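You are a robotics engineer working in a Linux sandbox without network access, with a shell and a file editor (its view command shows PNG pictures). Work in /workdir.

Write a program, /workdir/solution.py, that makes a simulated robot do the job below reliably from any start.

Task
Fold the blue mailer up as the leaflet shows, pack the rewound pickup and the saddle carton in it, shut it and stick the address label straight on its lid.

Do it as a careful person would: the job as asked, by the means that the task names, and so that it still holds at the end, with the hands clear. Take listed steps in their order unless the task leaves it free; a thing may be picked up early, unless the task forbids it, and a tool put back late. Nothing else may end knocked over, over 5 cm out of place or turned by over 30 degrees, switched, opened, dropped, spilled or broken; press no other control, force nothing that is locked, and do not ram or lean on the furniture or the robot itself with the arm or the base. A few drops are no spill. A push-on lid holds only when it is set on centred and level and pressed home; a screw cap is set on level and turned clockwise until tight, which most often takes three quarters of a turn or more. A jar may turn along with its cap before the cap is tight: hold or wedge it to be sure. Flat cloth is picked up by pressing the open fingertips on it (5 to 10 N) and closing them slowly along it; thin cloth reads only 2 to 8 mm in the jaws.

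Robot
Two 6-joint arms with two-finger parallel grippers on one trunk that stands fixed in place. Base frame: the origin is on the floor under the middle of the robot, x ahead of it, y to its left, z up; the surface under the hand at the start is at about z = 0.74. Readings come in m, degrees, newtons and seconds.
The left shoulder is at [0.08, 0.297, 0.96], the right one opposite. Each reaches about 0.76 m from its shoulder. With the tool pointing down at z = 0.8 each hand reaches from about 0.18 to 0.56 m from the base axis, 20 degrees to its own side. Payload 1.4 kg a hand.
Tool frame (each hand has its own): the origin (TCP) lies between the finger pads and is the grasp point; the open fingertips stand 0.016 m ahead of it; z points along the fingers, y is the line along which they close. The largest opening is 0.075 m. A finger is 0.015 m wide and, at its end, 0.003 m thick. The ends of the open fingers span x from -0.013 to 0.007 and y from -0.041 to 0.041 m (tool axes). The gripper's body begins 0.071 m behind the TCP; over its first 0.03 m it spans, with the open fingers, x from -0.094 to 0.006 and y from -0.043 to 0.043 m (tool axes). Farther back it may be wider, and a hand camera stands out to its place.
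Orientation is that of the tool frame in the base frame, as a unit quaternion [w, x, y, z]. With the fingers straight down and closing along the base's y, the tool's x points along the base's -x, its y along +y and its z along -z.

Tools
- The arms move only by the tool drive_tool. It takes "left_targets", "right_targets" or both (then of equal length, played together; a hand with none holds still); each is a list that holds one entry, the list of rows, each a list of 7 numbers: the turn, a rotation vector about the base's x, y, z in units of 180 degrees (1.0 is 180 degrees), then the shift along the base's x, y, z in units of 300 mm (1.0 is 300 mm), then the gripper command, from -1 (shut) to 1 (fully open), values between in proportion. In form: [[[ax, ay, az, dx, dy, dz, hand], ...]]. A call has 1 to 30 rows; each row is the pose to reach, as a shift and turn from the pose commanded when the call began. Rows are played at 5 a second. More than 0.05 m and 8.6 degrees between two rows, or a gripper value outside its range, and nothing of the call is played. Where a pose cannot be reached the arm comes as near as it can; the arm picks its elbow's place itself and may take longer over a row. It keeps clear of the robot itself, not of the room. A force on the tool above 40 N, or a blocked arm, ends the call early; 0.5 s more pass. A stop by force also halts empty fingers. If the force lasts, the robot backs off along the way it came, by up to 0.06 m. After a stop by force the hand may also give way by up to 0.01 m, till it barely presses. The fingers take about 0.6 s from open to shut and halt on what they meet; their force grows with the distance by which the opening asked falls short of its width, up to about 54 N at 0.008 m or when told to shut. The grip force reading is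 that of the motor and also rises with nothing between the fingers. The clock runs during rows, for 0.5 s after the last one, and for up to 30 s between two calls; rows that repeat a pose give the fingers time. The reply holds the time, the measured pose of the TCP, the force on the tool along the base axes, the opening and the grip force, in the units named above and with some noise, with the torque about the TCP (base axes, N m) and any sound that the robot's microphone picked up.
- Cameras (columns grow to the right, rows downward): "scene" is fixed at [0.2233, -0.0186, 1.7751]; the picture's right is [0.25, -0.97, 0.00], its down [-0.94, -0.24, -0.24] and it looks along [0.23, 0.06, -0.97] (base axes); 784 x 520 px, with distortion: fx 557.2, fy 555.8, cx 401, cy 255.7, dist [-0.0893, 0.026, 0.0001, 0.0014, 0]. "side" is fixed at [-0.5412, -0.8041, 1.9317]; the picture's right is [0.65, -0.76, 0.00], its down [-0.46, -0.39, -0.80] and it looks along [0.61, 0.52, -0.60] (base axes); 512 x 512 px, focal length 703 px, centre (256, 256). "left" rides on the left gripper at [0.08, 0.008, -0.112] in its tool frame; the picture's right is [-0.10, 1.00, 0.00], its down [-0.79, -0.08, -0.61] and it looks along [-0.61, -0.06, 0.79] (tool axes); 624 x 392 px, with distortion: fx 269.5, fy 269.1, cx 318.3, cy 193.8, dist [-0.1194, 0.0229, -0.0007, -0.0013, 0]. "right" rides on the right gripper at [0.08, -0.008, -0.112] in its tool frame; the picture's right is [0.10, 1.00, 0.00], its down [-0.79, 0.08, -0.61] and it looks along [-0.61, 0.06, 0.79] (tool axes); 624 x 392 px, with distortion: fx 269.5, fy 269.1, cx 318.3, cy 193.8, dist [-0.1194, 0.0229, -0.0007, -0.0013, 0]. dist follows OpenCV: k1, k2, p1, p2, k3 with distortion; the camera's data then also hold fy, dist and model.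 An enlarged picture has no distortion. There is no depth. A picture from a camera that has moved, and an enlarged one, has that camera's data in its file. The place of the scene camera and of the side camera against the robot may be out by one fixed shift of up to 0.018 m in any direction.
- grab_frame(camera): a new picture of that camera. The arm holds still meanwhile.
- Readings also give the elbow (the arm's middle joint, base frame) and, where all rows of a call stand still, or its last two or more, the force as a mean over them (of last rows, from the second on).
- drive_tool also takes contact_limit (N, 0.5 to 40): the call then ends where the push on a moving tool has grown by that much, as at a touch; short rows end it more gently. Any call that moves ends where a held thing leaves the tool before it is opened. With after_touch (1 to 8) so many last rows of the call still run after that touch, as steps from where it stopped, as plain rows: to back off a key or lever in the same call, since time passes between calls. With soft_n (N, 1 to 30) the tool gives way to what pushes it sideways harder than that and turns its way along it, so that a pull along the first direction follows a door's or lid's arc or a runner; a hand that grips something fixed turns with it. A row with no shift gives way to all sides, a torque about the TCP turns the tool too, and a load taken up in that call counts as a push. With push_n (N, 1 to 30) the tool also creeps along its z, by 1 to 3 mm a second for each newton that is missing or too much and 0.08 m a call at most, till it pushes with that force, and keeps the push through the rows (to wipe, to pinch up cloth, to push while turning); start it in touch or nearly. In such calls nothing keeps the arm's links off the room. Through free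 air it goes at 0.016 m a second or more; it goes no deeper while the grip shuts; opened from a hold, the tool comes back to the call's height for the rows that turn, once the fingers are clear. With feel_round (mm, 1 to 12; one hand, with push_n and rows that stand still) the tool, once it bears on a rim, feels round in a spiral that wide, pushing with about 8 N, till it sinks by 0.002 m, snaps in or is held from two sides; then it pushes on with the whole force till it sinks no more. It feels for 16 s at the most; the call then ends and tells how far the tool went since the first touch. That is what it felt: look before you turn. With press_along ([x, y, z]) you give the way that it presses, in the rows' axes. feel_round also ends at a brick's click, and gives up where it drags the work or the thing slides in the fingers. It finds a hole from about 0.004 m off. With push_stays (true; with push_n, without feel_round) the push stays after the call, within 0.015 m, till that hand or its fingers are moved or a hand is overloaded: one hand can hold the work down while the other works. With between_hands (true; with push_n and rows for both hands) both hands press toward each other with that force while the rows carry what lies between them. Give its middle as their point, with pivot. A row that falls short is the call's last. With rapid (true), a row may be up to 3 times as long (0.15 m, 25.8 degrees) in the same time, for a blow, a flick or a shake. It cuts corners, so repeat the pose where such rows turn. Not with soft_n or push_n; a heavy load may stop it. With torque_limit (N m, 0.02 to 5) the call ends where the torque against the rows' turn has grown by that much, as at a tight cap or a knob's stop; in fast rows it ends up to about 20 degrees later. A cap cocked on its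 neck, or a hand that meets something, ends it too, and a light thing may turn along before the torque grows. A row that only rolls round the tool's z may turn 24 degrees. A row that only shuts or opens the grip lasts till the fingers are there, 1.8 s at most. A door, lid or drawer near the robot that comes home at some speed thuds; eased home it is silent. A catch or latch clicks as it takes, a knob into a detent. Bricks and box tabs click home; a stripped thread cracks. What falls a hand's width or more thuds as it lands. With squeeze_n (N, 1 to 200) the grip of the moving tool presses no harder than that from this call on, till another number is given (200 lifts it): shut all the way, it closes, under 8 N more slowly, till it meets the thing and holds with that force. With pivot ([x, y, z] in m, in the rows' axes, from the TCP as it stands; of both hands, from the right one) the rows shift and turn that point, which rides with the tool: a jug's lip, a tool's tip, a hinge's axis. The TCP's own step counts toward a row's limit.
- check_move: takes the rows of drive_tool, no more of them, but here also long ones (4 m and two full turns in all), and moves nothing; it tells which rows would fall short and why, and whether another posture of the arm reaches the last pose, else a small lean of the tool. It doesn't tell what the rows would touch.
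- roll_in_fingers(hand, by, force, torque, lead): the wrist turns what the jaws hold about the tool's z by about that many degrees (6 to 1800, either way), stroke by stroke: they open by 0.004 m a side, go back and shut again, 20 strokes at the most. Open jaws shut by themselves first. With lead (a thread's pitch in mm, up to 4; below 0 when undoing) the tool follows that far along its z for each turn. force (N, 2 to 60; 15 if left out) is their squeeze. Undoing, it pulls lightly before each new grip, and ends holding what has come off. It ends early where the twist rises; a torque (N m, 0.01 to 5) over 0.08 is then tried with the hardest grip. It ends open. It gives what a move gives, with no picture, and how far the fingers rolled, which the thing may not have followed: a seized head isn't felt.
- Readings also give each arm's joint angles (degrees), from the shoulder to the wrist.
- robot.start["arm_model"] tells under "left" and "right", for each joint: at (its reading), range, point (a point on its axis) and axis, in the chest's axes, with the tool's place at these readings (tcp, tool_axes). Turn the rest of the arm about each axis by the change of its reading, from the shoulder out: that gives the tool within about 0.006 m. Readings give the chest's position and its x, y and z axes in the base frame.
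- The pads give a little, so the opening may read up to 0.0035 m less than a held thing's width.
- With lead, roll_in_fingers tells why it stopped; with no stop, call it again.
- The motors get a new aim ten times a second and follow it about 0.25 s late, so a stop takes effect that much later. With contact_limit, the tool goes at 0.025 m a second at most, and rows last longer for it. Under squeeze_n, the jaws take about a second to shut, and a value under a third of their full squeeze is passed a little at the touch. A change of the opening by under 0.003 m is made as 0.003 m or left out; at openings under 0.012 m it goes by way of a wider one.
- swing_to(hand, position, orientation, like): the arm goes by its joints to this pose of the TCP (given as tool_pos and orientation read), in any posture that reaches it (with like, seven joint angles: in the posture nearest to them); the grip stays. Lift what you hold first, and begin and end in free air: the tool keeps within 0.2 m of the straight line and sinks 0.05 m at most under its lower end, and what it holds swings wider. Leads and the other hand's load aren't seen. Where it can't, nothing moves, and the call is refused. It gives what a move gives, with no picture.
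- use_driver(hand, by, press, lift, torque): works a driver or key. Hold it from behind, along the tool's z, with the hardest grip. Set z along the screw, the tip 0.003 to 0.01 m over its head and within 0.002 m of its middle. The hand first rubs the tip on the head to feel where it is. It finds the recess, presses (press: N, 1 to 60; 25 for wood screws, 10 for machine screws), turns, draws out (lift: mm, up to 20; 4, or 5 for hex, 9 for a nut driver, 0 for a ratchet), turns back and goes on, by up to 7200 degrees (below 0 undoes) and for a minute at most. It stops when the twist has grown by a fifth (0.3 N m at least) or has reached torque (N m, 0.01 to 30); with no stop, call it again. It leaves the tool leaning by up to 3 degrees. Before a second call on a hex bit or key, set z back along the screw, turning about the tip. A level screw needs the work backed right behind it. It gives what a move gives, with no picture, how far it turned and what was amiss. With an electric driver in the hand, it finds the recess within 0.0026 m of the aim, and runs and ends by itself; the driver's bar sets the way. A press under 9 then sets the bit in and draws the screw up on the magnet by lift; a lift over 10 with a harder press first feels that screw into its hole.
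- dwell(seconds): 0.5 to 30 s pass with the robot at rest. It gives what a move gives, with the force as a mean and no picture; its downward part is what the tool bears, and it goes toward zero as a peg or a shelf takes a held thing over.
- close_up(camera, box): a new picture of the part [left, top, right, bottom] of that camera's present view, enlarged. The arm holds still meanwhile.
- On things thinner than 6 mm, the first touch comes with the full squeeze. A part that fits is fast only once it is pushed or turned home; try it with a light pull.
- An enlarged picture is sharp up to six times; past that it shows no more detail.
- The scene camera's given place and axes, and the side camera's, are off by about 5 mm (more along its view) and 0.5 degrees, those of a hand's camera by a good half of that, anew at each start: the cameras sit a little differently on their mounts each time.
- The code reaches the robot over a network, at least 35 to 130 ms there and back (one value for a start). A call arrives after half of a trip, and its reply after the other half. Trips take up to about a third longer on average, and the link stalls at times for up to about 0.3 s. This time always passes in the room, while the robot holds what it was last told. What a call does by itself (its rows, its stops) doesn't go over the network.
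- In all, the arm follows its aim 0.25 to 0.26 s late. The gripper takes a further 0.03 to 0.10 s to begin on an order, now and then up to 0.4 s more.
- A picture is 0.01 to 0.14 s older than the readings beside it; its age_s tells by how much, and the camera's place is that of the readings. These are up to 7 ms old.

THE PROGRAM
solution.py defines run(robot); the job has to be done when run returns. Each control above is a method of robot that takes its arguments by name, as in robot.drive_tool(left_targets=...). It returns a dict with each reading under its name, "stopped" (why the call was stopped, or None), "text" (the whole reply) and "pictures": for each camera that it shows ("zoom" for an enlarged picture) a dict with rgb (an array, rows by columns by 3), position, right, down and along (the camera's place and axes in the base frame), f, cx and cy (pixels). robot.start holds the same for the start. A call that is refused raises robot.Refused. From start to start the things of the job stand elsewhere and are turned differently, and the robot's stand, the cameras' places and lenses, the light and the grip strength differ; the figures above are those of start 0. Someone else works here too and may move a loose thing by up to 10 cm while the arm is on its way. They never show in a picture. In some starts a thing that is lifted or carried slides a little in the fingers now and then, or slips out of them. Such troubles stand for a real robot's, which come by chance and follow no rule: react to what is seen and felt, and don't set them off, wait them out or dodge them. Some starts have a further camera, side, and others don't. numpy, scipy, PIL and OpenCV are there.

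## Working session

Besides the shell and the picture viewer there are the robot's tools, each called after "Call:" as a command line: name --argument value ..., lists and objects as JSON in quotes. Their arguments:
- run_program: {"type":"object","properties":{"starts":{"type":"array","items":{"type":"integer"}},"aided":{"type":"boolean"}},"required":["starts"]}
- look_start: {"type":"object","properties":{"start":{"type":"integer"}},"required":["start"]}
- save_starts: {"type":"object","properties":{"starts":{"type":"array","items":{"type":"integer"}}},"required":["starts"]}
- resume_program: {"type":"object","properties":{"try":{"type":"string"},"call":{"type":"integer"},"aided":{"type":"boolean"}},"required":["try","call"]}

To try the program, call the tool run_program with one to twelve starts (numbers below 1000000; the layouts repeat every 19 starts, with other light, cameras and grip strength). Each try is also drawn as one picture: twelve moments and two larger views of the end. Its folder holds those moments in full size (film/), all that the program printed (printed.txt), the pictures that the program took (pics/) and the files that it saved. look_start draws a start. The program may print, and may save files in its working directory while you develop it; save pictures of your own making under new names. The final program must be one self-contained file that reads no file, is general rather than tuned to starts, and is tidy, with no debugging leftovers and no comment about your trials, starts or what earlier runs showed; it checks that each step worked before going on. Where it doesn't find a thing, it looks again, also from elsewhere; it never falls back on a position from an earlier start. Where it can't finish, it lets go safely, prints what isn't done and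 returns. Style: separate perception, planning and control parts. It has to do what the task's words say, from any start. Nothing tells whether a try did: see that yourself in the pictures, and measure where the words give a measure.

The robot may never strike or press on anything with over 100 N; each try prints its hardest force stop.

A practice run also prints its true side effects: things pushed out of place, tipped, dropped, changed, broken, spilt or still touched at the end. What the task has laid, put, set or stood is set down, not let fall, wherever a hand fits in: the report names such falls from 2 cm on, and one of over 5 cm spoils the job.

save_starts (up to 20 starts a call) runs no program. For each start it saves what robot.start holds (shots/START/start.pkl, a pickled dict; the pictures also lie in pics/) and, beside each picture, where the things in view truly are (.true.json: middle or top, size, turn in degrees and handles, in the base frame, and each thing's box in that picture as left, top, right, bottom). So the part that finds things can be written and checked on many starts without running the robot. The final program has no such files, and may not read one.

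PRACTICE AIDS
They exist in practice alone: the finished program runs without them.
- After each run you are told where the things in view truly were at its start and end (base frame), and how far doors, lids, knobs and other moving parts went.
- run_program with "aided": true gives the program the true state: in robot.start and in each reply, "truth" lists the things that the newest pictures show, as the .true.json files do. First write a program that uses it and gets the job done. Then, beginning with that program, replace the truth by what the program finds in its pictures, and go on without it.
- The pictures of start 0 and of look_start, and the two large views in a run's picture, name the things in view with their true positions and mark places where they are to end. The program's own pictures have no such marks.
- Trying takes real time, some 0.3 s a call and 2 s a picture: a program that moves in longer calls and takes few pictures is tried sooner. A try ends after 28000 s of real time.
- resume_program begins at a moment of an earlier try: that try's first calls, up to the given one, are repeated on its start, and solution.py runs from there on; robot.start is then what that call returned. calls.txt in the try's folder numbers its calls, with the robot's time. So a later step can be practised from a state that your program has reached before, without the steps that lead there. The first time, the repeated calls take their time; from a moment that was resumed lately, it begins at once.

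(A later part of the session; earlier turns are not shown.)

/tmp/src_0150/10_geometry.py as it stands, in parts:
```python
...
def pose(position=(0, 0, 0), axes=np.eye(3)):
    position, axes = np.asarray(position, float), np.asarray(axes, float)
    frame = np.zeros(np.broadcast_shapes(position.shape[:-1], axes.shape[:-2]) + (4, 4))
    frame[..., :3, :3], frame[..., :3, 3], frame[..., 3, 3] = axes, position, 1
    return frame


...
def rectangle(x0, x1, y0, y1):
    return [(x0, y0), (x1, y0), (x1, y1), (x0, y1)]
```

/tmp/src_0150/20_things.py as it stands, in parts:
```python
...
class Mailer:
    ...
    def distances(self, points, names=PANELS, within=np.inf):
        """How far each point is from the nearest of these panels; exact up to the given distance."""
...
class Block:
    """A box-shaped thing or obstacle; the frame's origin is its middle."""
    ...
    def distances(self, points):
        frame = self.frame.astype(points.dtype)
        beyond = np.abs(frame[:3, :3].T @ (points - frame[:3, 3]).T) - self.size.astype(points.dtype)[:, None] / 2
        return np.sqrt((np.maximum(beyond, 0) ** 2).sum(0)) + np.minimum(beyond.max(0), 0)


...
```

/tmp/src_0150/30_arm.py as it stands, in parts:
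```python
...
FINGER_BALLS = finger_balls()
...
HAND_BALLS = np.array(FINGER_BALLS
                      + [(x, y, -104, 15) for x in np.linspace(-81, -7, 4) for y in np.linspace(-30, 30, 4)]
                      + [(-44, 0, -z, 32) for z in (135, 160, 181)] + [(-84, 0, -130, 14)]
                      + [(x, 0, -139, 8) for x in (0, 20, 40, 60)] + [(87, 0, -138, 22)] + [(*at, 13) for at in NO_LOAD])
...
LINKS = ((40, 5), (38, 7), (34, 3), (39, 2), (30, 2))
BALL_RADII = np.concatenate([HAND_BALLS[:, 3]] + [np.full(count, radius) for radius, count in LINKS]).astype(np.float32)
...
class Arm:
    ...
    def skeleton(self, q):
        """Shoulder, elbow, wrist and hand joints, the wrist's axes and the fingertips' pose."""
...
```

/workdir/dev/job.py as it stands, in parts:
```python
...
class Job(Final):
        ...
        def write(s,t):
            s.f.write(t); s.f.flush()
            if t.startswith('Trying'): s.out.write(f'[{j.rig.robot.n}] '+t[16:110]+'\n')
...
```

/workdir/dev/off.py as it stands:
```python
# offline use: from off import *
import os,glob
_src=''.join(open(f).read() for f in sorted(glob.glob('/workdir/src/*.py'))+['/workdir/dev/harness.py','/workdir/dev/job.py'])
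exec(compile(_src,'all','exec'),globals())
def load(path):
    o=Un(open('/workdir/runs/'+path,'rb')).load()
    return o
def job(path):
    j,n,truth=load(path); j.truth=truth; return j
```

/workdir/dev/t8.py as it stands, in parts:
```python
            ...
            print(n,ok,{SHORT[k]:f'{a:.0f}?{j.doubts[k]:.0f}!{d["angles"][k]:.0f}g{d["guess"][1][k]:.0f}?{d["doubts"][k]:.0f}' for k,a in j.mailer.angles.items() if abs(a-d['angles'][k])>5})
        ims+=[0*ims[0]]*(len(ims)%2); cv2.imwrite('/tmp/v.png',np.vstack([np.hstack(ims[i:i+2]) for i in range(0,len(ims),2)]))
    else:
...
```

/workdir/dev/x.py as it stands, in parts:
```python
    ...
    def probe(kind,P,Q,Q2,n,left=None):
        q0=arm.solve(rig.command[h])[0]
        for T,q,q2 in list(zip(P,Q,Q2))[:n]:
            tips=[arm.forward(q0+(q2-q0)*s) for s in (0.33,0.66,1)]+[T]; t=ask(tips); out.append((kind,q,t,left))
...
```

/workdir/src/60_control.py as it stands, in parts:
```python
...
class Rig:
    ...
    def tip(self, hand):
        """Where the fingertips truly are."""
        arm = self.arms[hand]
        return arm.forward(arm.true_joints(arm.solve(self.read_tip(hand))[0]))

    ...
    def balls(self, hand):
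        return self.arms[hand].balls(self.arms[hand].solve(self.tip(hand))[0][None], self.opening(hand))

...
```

Call:
run_program --starts '[10]' --aided true

```text
start 10: the program ran to its end; ended at 60 s after 778 calls; force stops 0; side effects: none; picture: runs/083_start10/film.png
truly, at the start (base frame, m): blue mailer middle [0.341, -0.142, 0.741], turned -83.0 degrees; rewound pickup middle [0.349, 0.169, 0.748], turned 118.0 degrees; blue mailer inside top [0.345, -0.142, 0.743], turned -83.0 degrees; saddle carton middle [0.472, 0.221, 0.748], turned 7.0 degrees; address label middle [0.416, -0.404, 0.815], turned -108.0 degrees; blue mailer right wall top middle [0.358, -0.286, 0.741], turned to -0.0 degrees (shut 90.0, open 0.0); blue mailer right inner wall middle [0.362, -0.317, 0.741], turned to -0.0 degrees (shut 90.0, open 0.0); blue mailer right outer wall middle [0.355, -0.254, 0.741], turned to -0.0 degrees (shut 90.0, open 0.0); blue mailer right back ear middle [0.432, -0.234, 0.741], turned to 0.0 degrees (shut 90.0, open 0.0); blue mailer right front ear middle [0.275, -0.253, 0.741], turned to -0.0 degrees (shut 90.0, open 0.0); label feeder middle [0.457, -0.417, 0.777], turned -108.0 degrees; blue mailer left inner wall middle [0.32, 0.033, 0.741], turned to -0.0 degrees (shut 90.0, open 0.0); blue mailer left wall top middle [0.324, 0.002, 0.741], turned to -0.0 degrees (shut 90.0, open 0.0); blue mailer right lid wing middle [0.511, -0.216, 0.741], turned to 0.0 degrees (shut 90.0, open 0.0); blue mailer back wall middle [0.421, -0.133, 0.741], turned to -0.0 degrees (shut 90.0, open 0.0); blue mailer front wall middle [0.262, -0.152, 0.741], turned to 0.0 degrees (shut 90.0, open 0.0)
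truly, at the end (base frame, m): blue mailer middle [0.341, -0.142, 0.741], turned -83.0 degrees; rewound pickup middle [0.349, 0.169, 0.748], turned 118.0 degrees; blue mailer inside top [0.345, -0.142, 0.743], turned -83.0 degrees; saddle carton middle [0.472, 0.221, 0.748], turned 7.0 degrees; address label middle [0.416, -0.404, 0.815], turned -108.0 degrees; blue mailer left wall top middle [0.324, 0.002, 0.741], turned to -0.0 degrees (shut 90.0, open 0.0); blue mailer left inner wall middle [0.32, 0.033, 0.741], turned to -0.0 degrees (shut 90.0, open 0.0); blue mailer left outer wall middle [0.328, -0.03, 0.741], turned to -0.0 degrees (shut 90.0, open 0.0); blue mailer left back ear middle [0.408, -0.031, 0.741], turned to 0.0 degrees (shut 90.0, open 0.0); blue mailer left front ear middle [0.251, -0.05, 0.741], turned to -0.0 degrees (shut 90.0, open 0.0); blue mailer left lid wing middle [0.489, -0.031, 0.741], turned to 0.0 degrees (shut 90.0, open 0.0); blue mailer back wall middle [0.421, -0.133, 0.741], turned to -0.0 degrees (shut 90.0, open 0.0); blue mailer right outer wall middle [0.355, -0.254, 0.741], turned to -0.0 degrees (shut 90.0, open 0.0); blue mailer right wall top middle [0.358, -0.286, 0.741], turned to -0.0 degrees (shut 90.0, open 0.0); blue mailer right back ear middle [0.432, -0.234, 0.741], turned to 0.0 degrees (shut 90.0, open 0.0); blue mailer right inner wall middle [0.362, -0.317, 0.741], turned to -0.0 degrees (shut 90.0, open 0.0)
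truly, parts that move: blue mailer right wall top turns from 90 (shut) to 0 (open) degrees: -0 at the start, -0 to -0 on the way, -0 at the end; blue mailer right inner wall turns from 90 (shut) to 0 (open) degrees: -0 at the start, -0 to -0 on the way, -0 at the end; blue mailer right outer wall turns from 90 (shut) to 0 (open) degrees: -0 at the start, -0 to -0 on the way, -0 at the end; blue mailer right back ear turns from 90 (shut) to 0 (open) degrees: 0 at the start, 0 to 0 on the way, 0 at the end; blue mailer right front ear turns from 90 (shut) to 0 (open) degrees: -0 at the start, -0 to -0 on the way, -0 at the end; blue mailer left inner wall turns from 90 (shut) to 0 (open) degrees: -0 at the start, -0 to -0 on the way, -0 at the end; blue mailer left wall top turns from 90 (shut) to 0 (open) degrees: -0 at the start, -0 to -0 on the way, -0 at the end; blue mailer right lid wing turns from 90 (shut) to 0 (open) degrees: 0 at the start, 0 to 0 on the way, 0 at the end
770
right hand would fall short: row 4 (row 4: the arm would meet the robot's body; short by 0.006 m and 0.0 degrees; no clear posture reaches the last pose from here; it does with the tool turned by [-12.0, 0.0, -9.0] degrees about the base axes)
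every row is in reach
every row is in reach
```

```bash
cd /workdir && cat > /tmp/a.py <<'E'
import sys; sys.path.insert(0,'/workdir/dev')
from off import *
import collections
out,_=pickle.load(open('runs/083_start10/probe.pkl','rb')); j=job('081_start3/ck_get_ready.pkl'); arm=j.rig.arms['right']; la=j.rig.arms['left']
print(collections.Counter((k,re.sub(r'\d[\d.]*','N',t)[:90] if 'row 4 (' not in t else 'row4 '+t.split('row 4:')[1][:30]) for k,q,t,l in out))
def group(i):
    n=len(HAND_BALLS)
    if i>=n: return 'link%d'%np.searchsorted(np.cumsum([c for _,c in LINKS]),i-n,'right')
    x,y,z,r=HAND_BALLS[i]; return 'finger' if i<len(FINGER_BALLS) else 'cam' if x>80 else 'rod' if r==8 else 'plate' if r==15 else 'motor' if r==32 else 'x'
G=np.array([group(i) for i in range(len(BALL_RADII))])
P=[(q,'row 4 (' in t,t) for k,q,t,l in out if k=='plat' and (t.startswith('every') or 'row 4 (row 4: the arm would meet the robot' in t)]
B=arm.balls(np.array([p[0] for p in P]),0.0); y=np.array([p[1] for p in P]); print(len(P),y.sum())
use=np.arange(len(G))<len(HAND_BALLS)+0; use|=np.isin(G,['link2','link3','link4'])
def dist(fx,zt,zb):
    blk=Block(pose((0,0,(zt+zb)/2)),(2*fx,900,zt-zb)); return (blk.distances(B.reshape(-1,3)).reshape(len(B),-1)-BALL_RADII)
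res=[]
for fx in range(135,171,5):
  for zt in range(855,901,5):
    for zb in range(820,zt-4,5):
        d=dist(fx,zt,zb)[:,use].min(1); th=d[y].max(); res.append(((d[~y]<th).sum(),fx,zt,zb,round(float(th),1)))
print(sorted(res)[:8]); print([r for r in res if r[1:4]==(165,895,845)])
for box in (sorted(res)[0][1:4],(165,893,843)):
  D=dist(*box); D[:,~use]=99; g=G[D.argmin(1)]; d=D.min(1); print(box)
  for n in set(g): print('  ',n,'refused',np.sort(d[(g==n)&y])[-5:],'ok',np.sort(d[(g==n)&~y])[:5],(g==n).sum())
A=[(q,'row 4 (' in t,l) for k,q,t,l in out if k=='arm' and (t.startswith('every') or 'row 4 (row 4: the arm would meet the other' in t)]
rows=collections.defaultdict(lambda:([],[]))
for q,bad,l in A:
    a=arm.balls(q[None],0.0)[0]; b=la.balls(l[None],0.0)[0]; D=np.linalg.norm(a[:,None]-b,axis=-1)-BALL_RADII[:,None]-BALL_RADII; i,k=np.unravel_index(D.argmin(),D.shape)
    rows[tuple(sorted((G[i],G[k])))][not bad].append(D.min())
for k,(bad,ok) in sorted(rows.items()): print(*k,np.round(np.sort(bad)[-3:]).astype(int),np.round(np.sort(ok)[:3]).astype(int),len(bad)+len(ok))
E
python3 /tmp/a.py
```

```text
Counter({('arm', 'every row is in reach'): 352, ('plat', 'every row is in reach'): 227, ('plat', "row4  the arm would meet the robot'"): 151, ('arm', 'row4  the arm would meet the other '): 36, ('arm', 'right hand would fall short: row N, N, N (row N: the arm would meet the other arm; short b'): 2, ('plat', "right hand would fall short: row N, N (row N: the arm would meet the robot's body; short b"): 1, ('plat', 'right hand would fall short: row N, N (row N: joint N at its end (N is at the shoulder); s'): 1})
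378 151
[(np.int64(157), 135, 880, 820, 34.0), (np.int64(158), 140, 870, 855, 35.2), (np.int64(158), 140, 875, 820, 32.6), (np.int64(159), 140, 870, 850, 35.2), (np.int64(160), 145, 875, 820, 28.5), (np.int64(160), 170, 855, 850, 22.1), (np.int64(161), 145, 875, 850, 29.9), (np.int64(161), 170, 855, 845, 22.1)]
[(np.int64(227), 165, 895, 845, 17.2)]
(135, 880, 820)
   x refused [-0.2] ok [] 1
   cam refused [21.9 22.9 23.2 23.8 32.5] ok [-15.5  -7.7  -5.1  -1.4  -1.3] 206
   finger refused [-3.8] ok [-0.6  1.   8.5  9.7 13.9] 18
   motor refused [-7.4 -2.9 -1.8] ok [] 3
   link2 refused [19.7 22.  24.3 24.3 27.6] ok [-9.3  1.5  1.6  3.5  5.2] 73
   rod refused [-0.1  5.3 34. ] ok [] 3
   plate refused [21.3 22.3 23.7 25.1 27.2] ok [-5.5  4.2  4.4  5.1 11.2] 73
   link3 refused [] ok [-11.7] 1
(165, 893, 843)
   x refused [-27.3 -22. ] ok [-4.3] 3
   cam refused [ 6.7  7.6  8.5 10.8 15.2] ok [-29.3 -28.8 -28.5 -28.1 -26.8] 175
   finger refused [-22.1   2.7   6.9] ok [-16.5 -15.6 -14.5 -13.7 -12.5] 21
   motor refused [-19.5 -14.5 -13.7 -11.5  -6.3] ok [-22.3   6.3  14.4] 10
   link2 refused [-3.3 -1.7  7.8  8.2  9.9] ok [-29.1 -24.5 -23.8 -21.6 -21.4] 85
   rod refused [3.5 4.6 5.  6.3 7.3] ok [-1.4] 14
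   plate refused [-7.7 -6.3 -4.9  7.4 14.4] ok [-25.8 -24.1 -18.5 -17.  -16.1] 68
   link3 refused [] ok [-24.7   1.4] 2
cam cam [] [-6 -2  1] 8
cam finger [] [-10   4   5] 12
cam link2 [] [-9] 1
cam link3 [-3] [-12 -10  -9] 24
cam link4 [] [-7] 1
cam motor [] [23] 1
cam plate [] [-8 -6 -5] 23
cam rod [] [-11 -10  -8] 5
finger finger [] [-11 -11 -11] 42
finger link3 [-12   4] [ 4 11 13] 8
finger plate [-10  -4  -2] [-12 -12 -11] 81
finger rod [] [14] 1
finger x [] [ 9 13] 2
link1 link3 [-2  2  7] [-4 -1  0] 15
link1 link4 [] [3 7 8] 5
link2 link3 [-1  3  4] [3 3 5] 13
link3 link3 [-9 -7 -5] [-11 -11 -10] 54
link3 link4 [-5 -2  0] [-3 -1  2] 9
link3 motor [-9] [-2] 2
link3 plate [-10 -10  -8] [-8 -7 -6] 43
link3 x [-11] [-5 12] 3
link4 plate [] [13] 1
plate plate [-2] [-11 -10  -9] 33
plate rod [] [-11] 1
```

```bash
cd /workdir && cat >> /tmp/a.py <<'E'
import matplotlib; matplotlib.use('Agg'); import matplotlib.pyplot as plt
D=dist(165,893,843); D[:,~use]=99; i=D.argmin(1); c=B[np.arange(len(B)),i]; g=G[i]; d=D.min(1)
fig,ax=plt.subplots(2,3,figsize=(16,9))
for k,n in enumerate(('cam','link2','plate')):
    m=g==n
    ax[0,k].scatter(c[m,1],d[m],c=np.where(y[m],'r','g'),s=14); ax[0,k].set_title(n+' y vs d')
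    ax[1,k].scatter(c[m,0],c[m,2],c=np.where(y[m],'r','g'),s=14); ax[1,k].set_title('x z'); ax[1,k].axis('equal')
plt.savefig('/tmp/v.png',dpi=80)
E
python3 /tmp/a.py > /dev/null || echo nompl
```

```text
nomplTraceback (most recent call last):
  File "/tmp/a.py", line 31, in <module>
    import matplotlib; matplotlib.use('Agg'); import matplotlib.pyplot as plt
    ^^^^^^^^^^^^^^^^^
ModuleNotFoundError: No module named 'matplotlib'
```

```bash
cd /workdir && python3 - <<'E'
s=open('/tmp/a.py').read(); s=s[:s.index('import matplotlib')]
s+='''
def plot(x,yv,bad,title,xr,yr):
    im=np.full((380,480,3),255,np.uint8)
    for a,b,r in zip(x,yv,bad): cv2.circle(im,(int((a-xr[0])/(xr[1]-xr[0])*480),int(380-(b-yr[0])/(yr[1]-yr[0])*380)),3,(0,0,255) if r else (0,160,0),-1)
    cv2.putText(im,f'{title} {xr} {yr}',(4,14),0,0.45,(0,0,0)); cv2.rectangle(im,(0,0),(479,379),(0,0,0)); return im
D=dist(165,893,843); D[:,~use]=99; i=D.argmin(1); c=B[np.arange(len(B)),i]; g=G[i]; d=D.min(1)
top=[];bot=[]
for n in ('cam','link2','plate'):
    m=g==n; top.append(plot(c[m,1],d[m],y[m],n+' y,d',(-400,250),(-35,25))); bot.append(plot(c[m,0],c[m,2],y[m],'x,z',(100,250),(790,970)))
cv2.imwrite('/tmp/v.png',np.vstack([np.hstack(top),np.hstack(bot)]))
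'''
open('/tmp/a.py','w').write(s)
E
python3 /tmp/a.py > /dev/null
```

```text
(no output)
```

View /tmp/v.png

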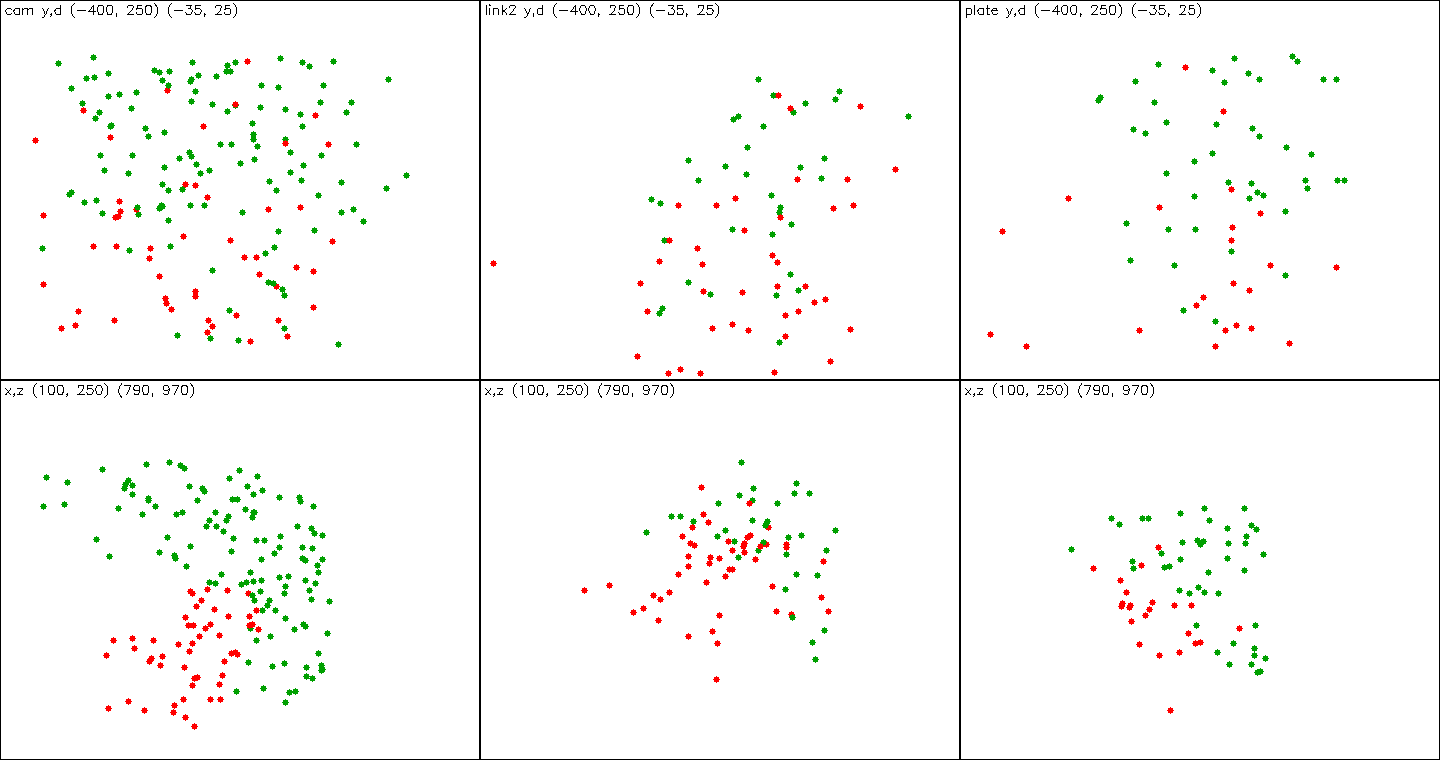

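```bash
cd /workdir && python3 - <<'E'
s=open('/tmp/a.py').read(); s=s[:s.index('res=[]')]
s+='''
Q=np.array([p[0] for p in P]); sh,el,wr,hd,ax,tip=arm.skeleton(Q)
res=[]
for fx in range(140,171,4):
  for zt in range(840,885,4):
    for zb in (700,790,810):
        D=dist(fx,zt,zb); lim={n:D[~y][:,G==n].min() for n in set(G[use])}
        hit=np.any([D[:,G==n].min(1)<l for n,l in lim.items()],0); res.append(((y&~hit).sum(),fx,zt,zb,{str(k):round(float(v)) for k,v in lim.items()}))
res.sort(key=lambda r:r[0])
for r in res[:6]: print(r)
_,fx,zt,zb,lim=res[0]; blk=Block(pose((0,0,(zt+zb)/2)),(2*fx,900,zt-zb)); D=dist(fx,zt,zb); hit=np.any([D[:,G==n].min(1)<l for n,l in lim.items()],0)
for name,o,A in (('wrist',wr,ax),('hand',hd,ax),('tip',tip[:,:3,3],tip[:,:3,:3])):
    best=[]
    rng=range(-70,71,10)
    for p in itertools.product(rng,rng,rng if name!='tip' else range(-200,-50,10)):
        d=blk.distances(o+A@np.array(p,float)); r=d[~y].min(); best.append(((y&~hit&(d<r)).sum(),p,round(r)))
    print(name,(y&~hit).sum(),sorted(best,reverse=True)[:4])
'''
open('/tmp/a.py','w').write(s)
E
python3 /tmp/a.py | tail -9 | sed 's/np.int64//g'
```

```text
((20), 160, 856, 790, {'rod': 4, 'finger': 3, 'link3': 10, 'motor': 2, 'cam': -8, 'link2': 2, 'x': 1, 'link4': 37, 'plate': -6})
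((22), 152, 852, 790, {'rod': 5, 'finger': 8, 'link3': 16, 'motor': 11, 'cam': -1, 'link2': 10, 'x': 9, 'link4': 45, 'plate': 2})
((22), 152, 852, 810, {'rod': 18, 'finger': 8, 'link3': 16, 'motor': 11, 'cam': 0, 'link2': 10, 'x': 9, 'link4': 45, 'plate': 2})
((22), 156, 852, 790, {'rod': 4, 'finger': 7, 'link3': 14, 'motor': 7, 'cam': -5, 'link2': 6, 'x': 5, 'link4': 41, 'plate': -1})
((22), 160, 852, 790, {'rod': 4, 'finger': 5, 'link3': 10, 'motor': 4, 'cam': -8, 'link2': 2, 'x': 1, 'link4': 37, 'plate': -5})
((22), 160, 856, 810, {'rod': 10, 'finger': 3, 'link3': 10, 'motor': 2, 'cam': -8, 'link2': 2, 'x': 1, 'link4': 37, 'plate': -6})
wrist 20 [((2), (50, -30, 0), 100), ((2), (40, -70, -30), 107), ((2), (30, -30, -60), 77), ((2), (30, -70, -20), 103)]
hand 20 [((3), (-30, 70, -30), -20), ((3), (-40, 60, -20), -21), ((3), (-40, 50, -20), -17), ((3), (-60, -70, -10), 34)]
tip 20 [((4), (70, -40, -140), 4), ((4), (70, -50, -150), 0), ((4), (70, -50, -160), -4), ((4), (70, -60, -140), -7)]
```

```bash
cd /workdir && python3 - <<'E'
s=open('/tmp/a.py').read(); s=s[:s.index('res=[]')]
s+='''
for box in ((152,852,780),(152,852,700),(156,858,700)):
  D=dist(*box); D[:,~use]=99; i=D.argmin(1); g=G[i]; d=D.min(1); print(box)
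  for n in set(g): print('  ',n,'refused',np.sort(d[(g==n)&y])[-5:],'ok',np.sort(d[(g==n)&~y])[:3],(g==n).sum())
for k in np.flatnonzero(y&(d>12)): print(g[k],d[k].round(),B[k,i[k]],np.degrees(P[k][0]).round(),P[k][2][72:100])
'''
open('/tmp/a.py','w').write(s)
E
python3 /tmp/a.py | tail -n +3 | sed 's/np.int64//g'
```

```text
(152, 852, 780)
   motor refused [] ok [11.2 13.5 39.5] 4
   cam refused [4.6 5.  6.8 7.6 8.8] ok [-4.  -0.1  3.8] 200
   finger refused [ 1.6  7.6 10.1 33.7 38.4] ok [ 8.1 12.8 13.2] 41
   rod refused [-23.7 -16.9  -4.9] ok [-2.2] 4
   link2 refused [ 9.1 11.5 11.7 11.7 14.8] ok [ 9.8 10.2 10.4] 52
   plate refused [4.3 6.7 6.9 8.1 8.3] ok [2.4 3.9 6.2] 74
   link3 refused [-9.9] ok [23.4 47.1] 3
(152, 852, 700)
   motor refused [] ok [11.2 13.5 39.5] 4
   cam refused [4.6 5.  6.8 7.6 8.8] ok [-35.1 -11.3 -10.1] 214
   finger refused [ 1.6  7.6 10.1 33.7 38.4] ok [ 8.1 12.8 13.2] 42
   rod refused [-40.2] ok [] 1
   link2 refused [ 6.1  6.5 11.7 11.7 14.8] ok [ 9.8 10.2 10.4] 41
   plate refused [4.3 6.7 6.9 8.1 8.3] ok [2.4 6.2 6.6] 73
   link3 refused [-9.9] ok [23.4 47.1] 3
(156, 858, 700)
   motor refused [] ok [ 4.   6.3 32.4] 4
   cam refused [0.  0.9 2.3 2.4 2.8] ok [-39.1 -15.3 -14.1] 214
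   finger refused [-5.6  1.8  4.6 27.3 32.1] ok [1.  5.6 9.1] 41
   rod refused [-40.2] ok [] 1
   link2 refused [0.3 1.9 6.3 7.7 9.7] ok [3.2 3.2 5.8] 42
   plate refused [0.3 2.2 2.7 2.9 4.1] ok [-4.3  2.2  2.6] 73
   link3 refused [-16.5] ok [16.8 40.1] 3
finger 32.0 [ 191.7 -207.   875.1] [ 36. -30. 158.  28.  93.  -9.] s body; short by 0.02 m and 
finger 27.0 [ 185.5 -231.7  872.4] [ 36. -35. 158.  37. 104.  12.] s body; short by 0.067 m and
```

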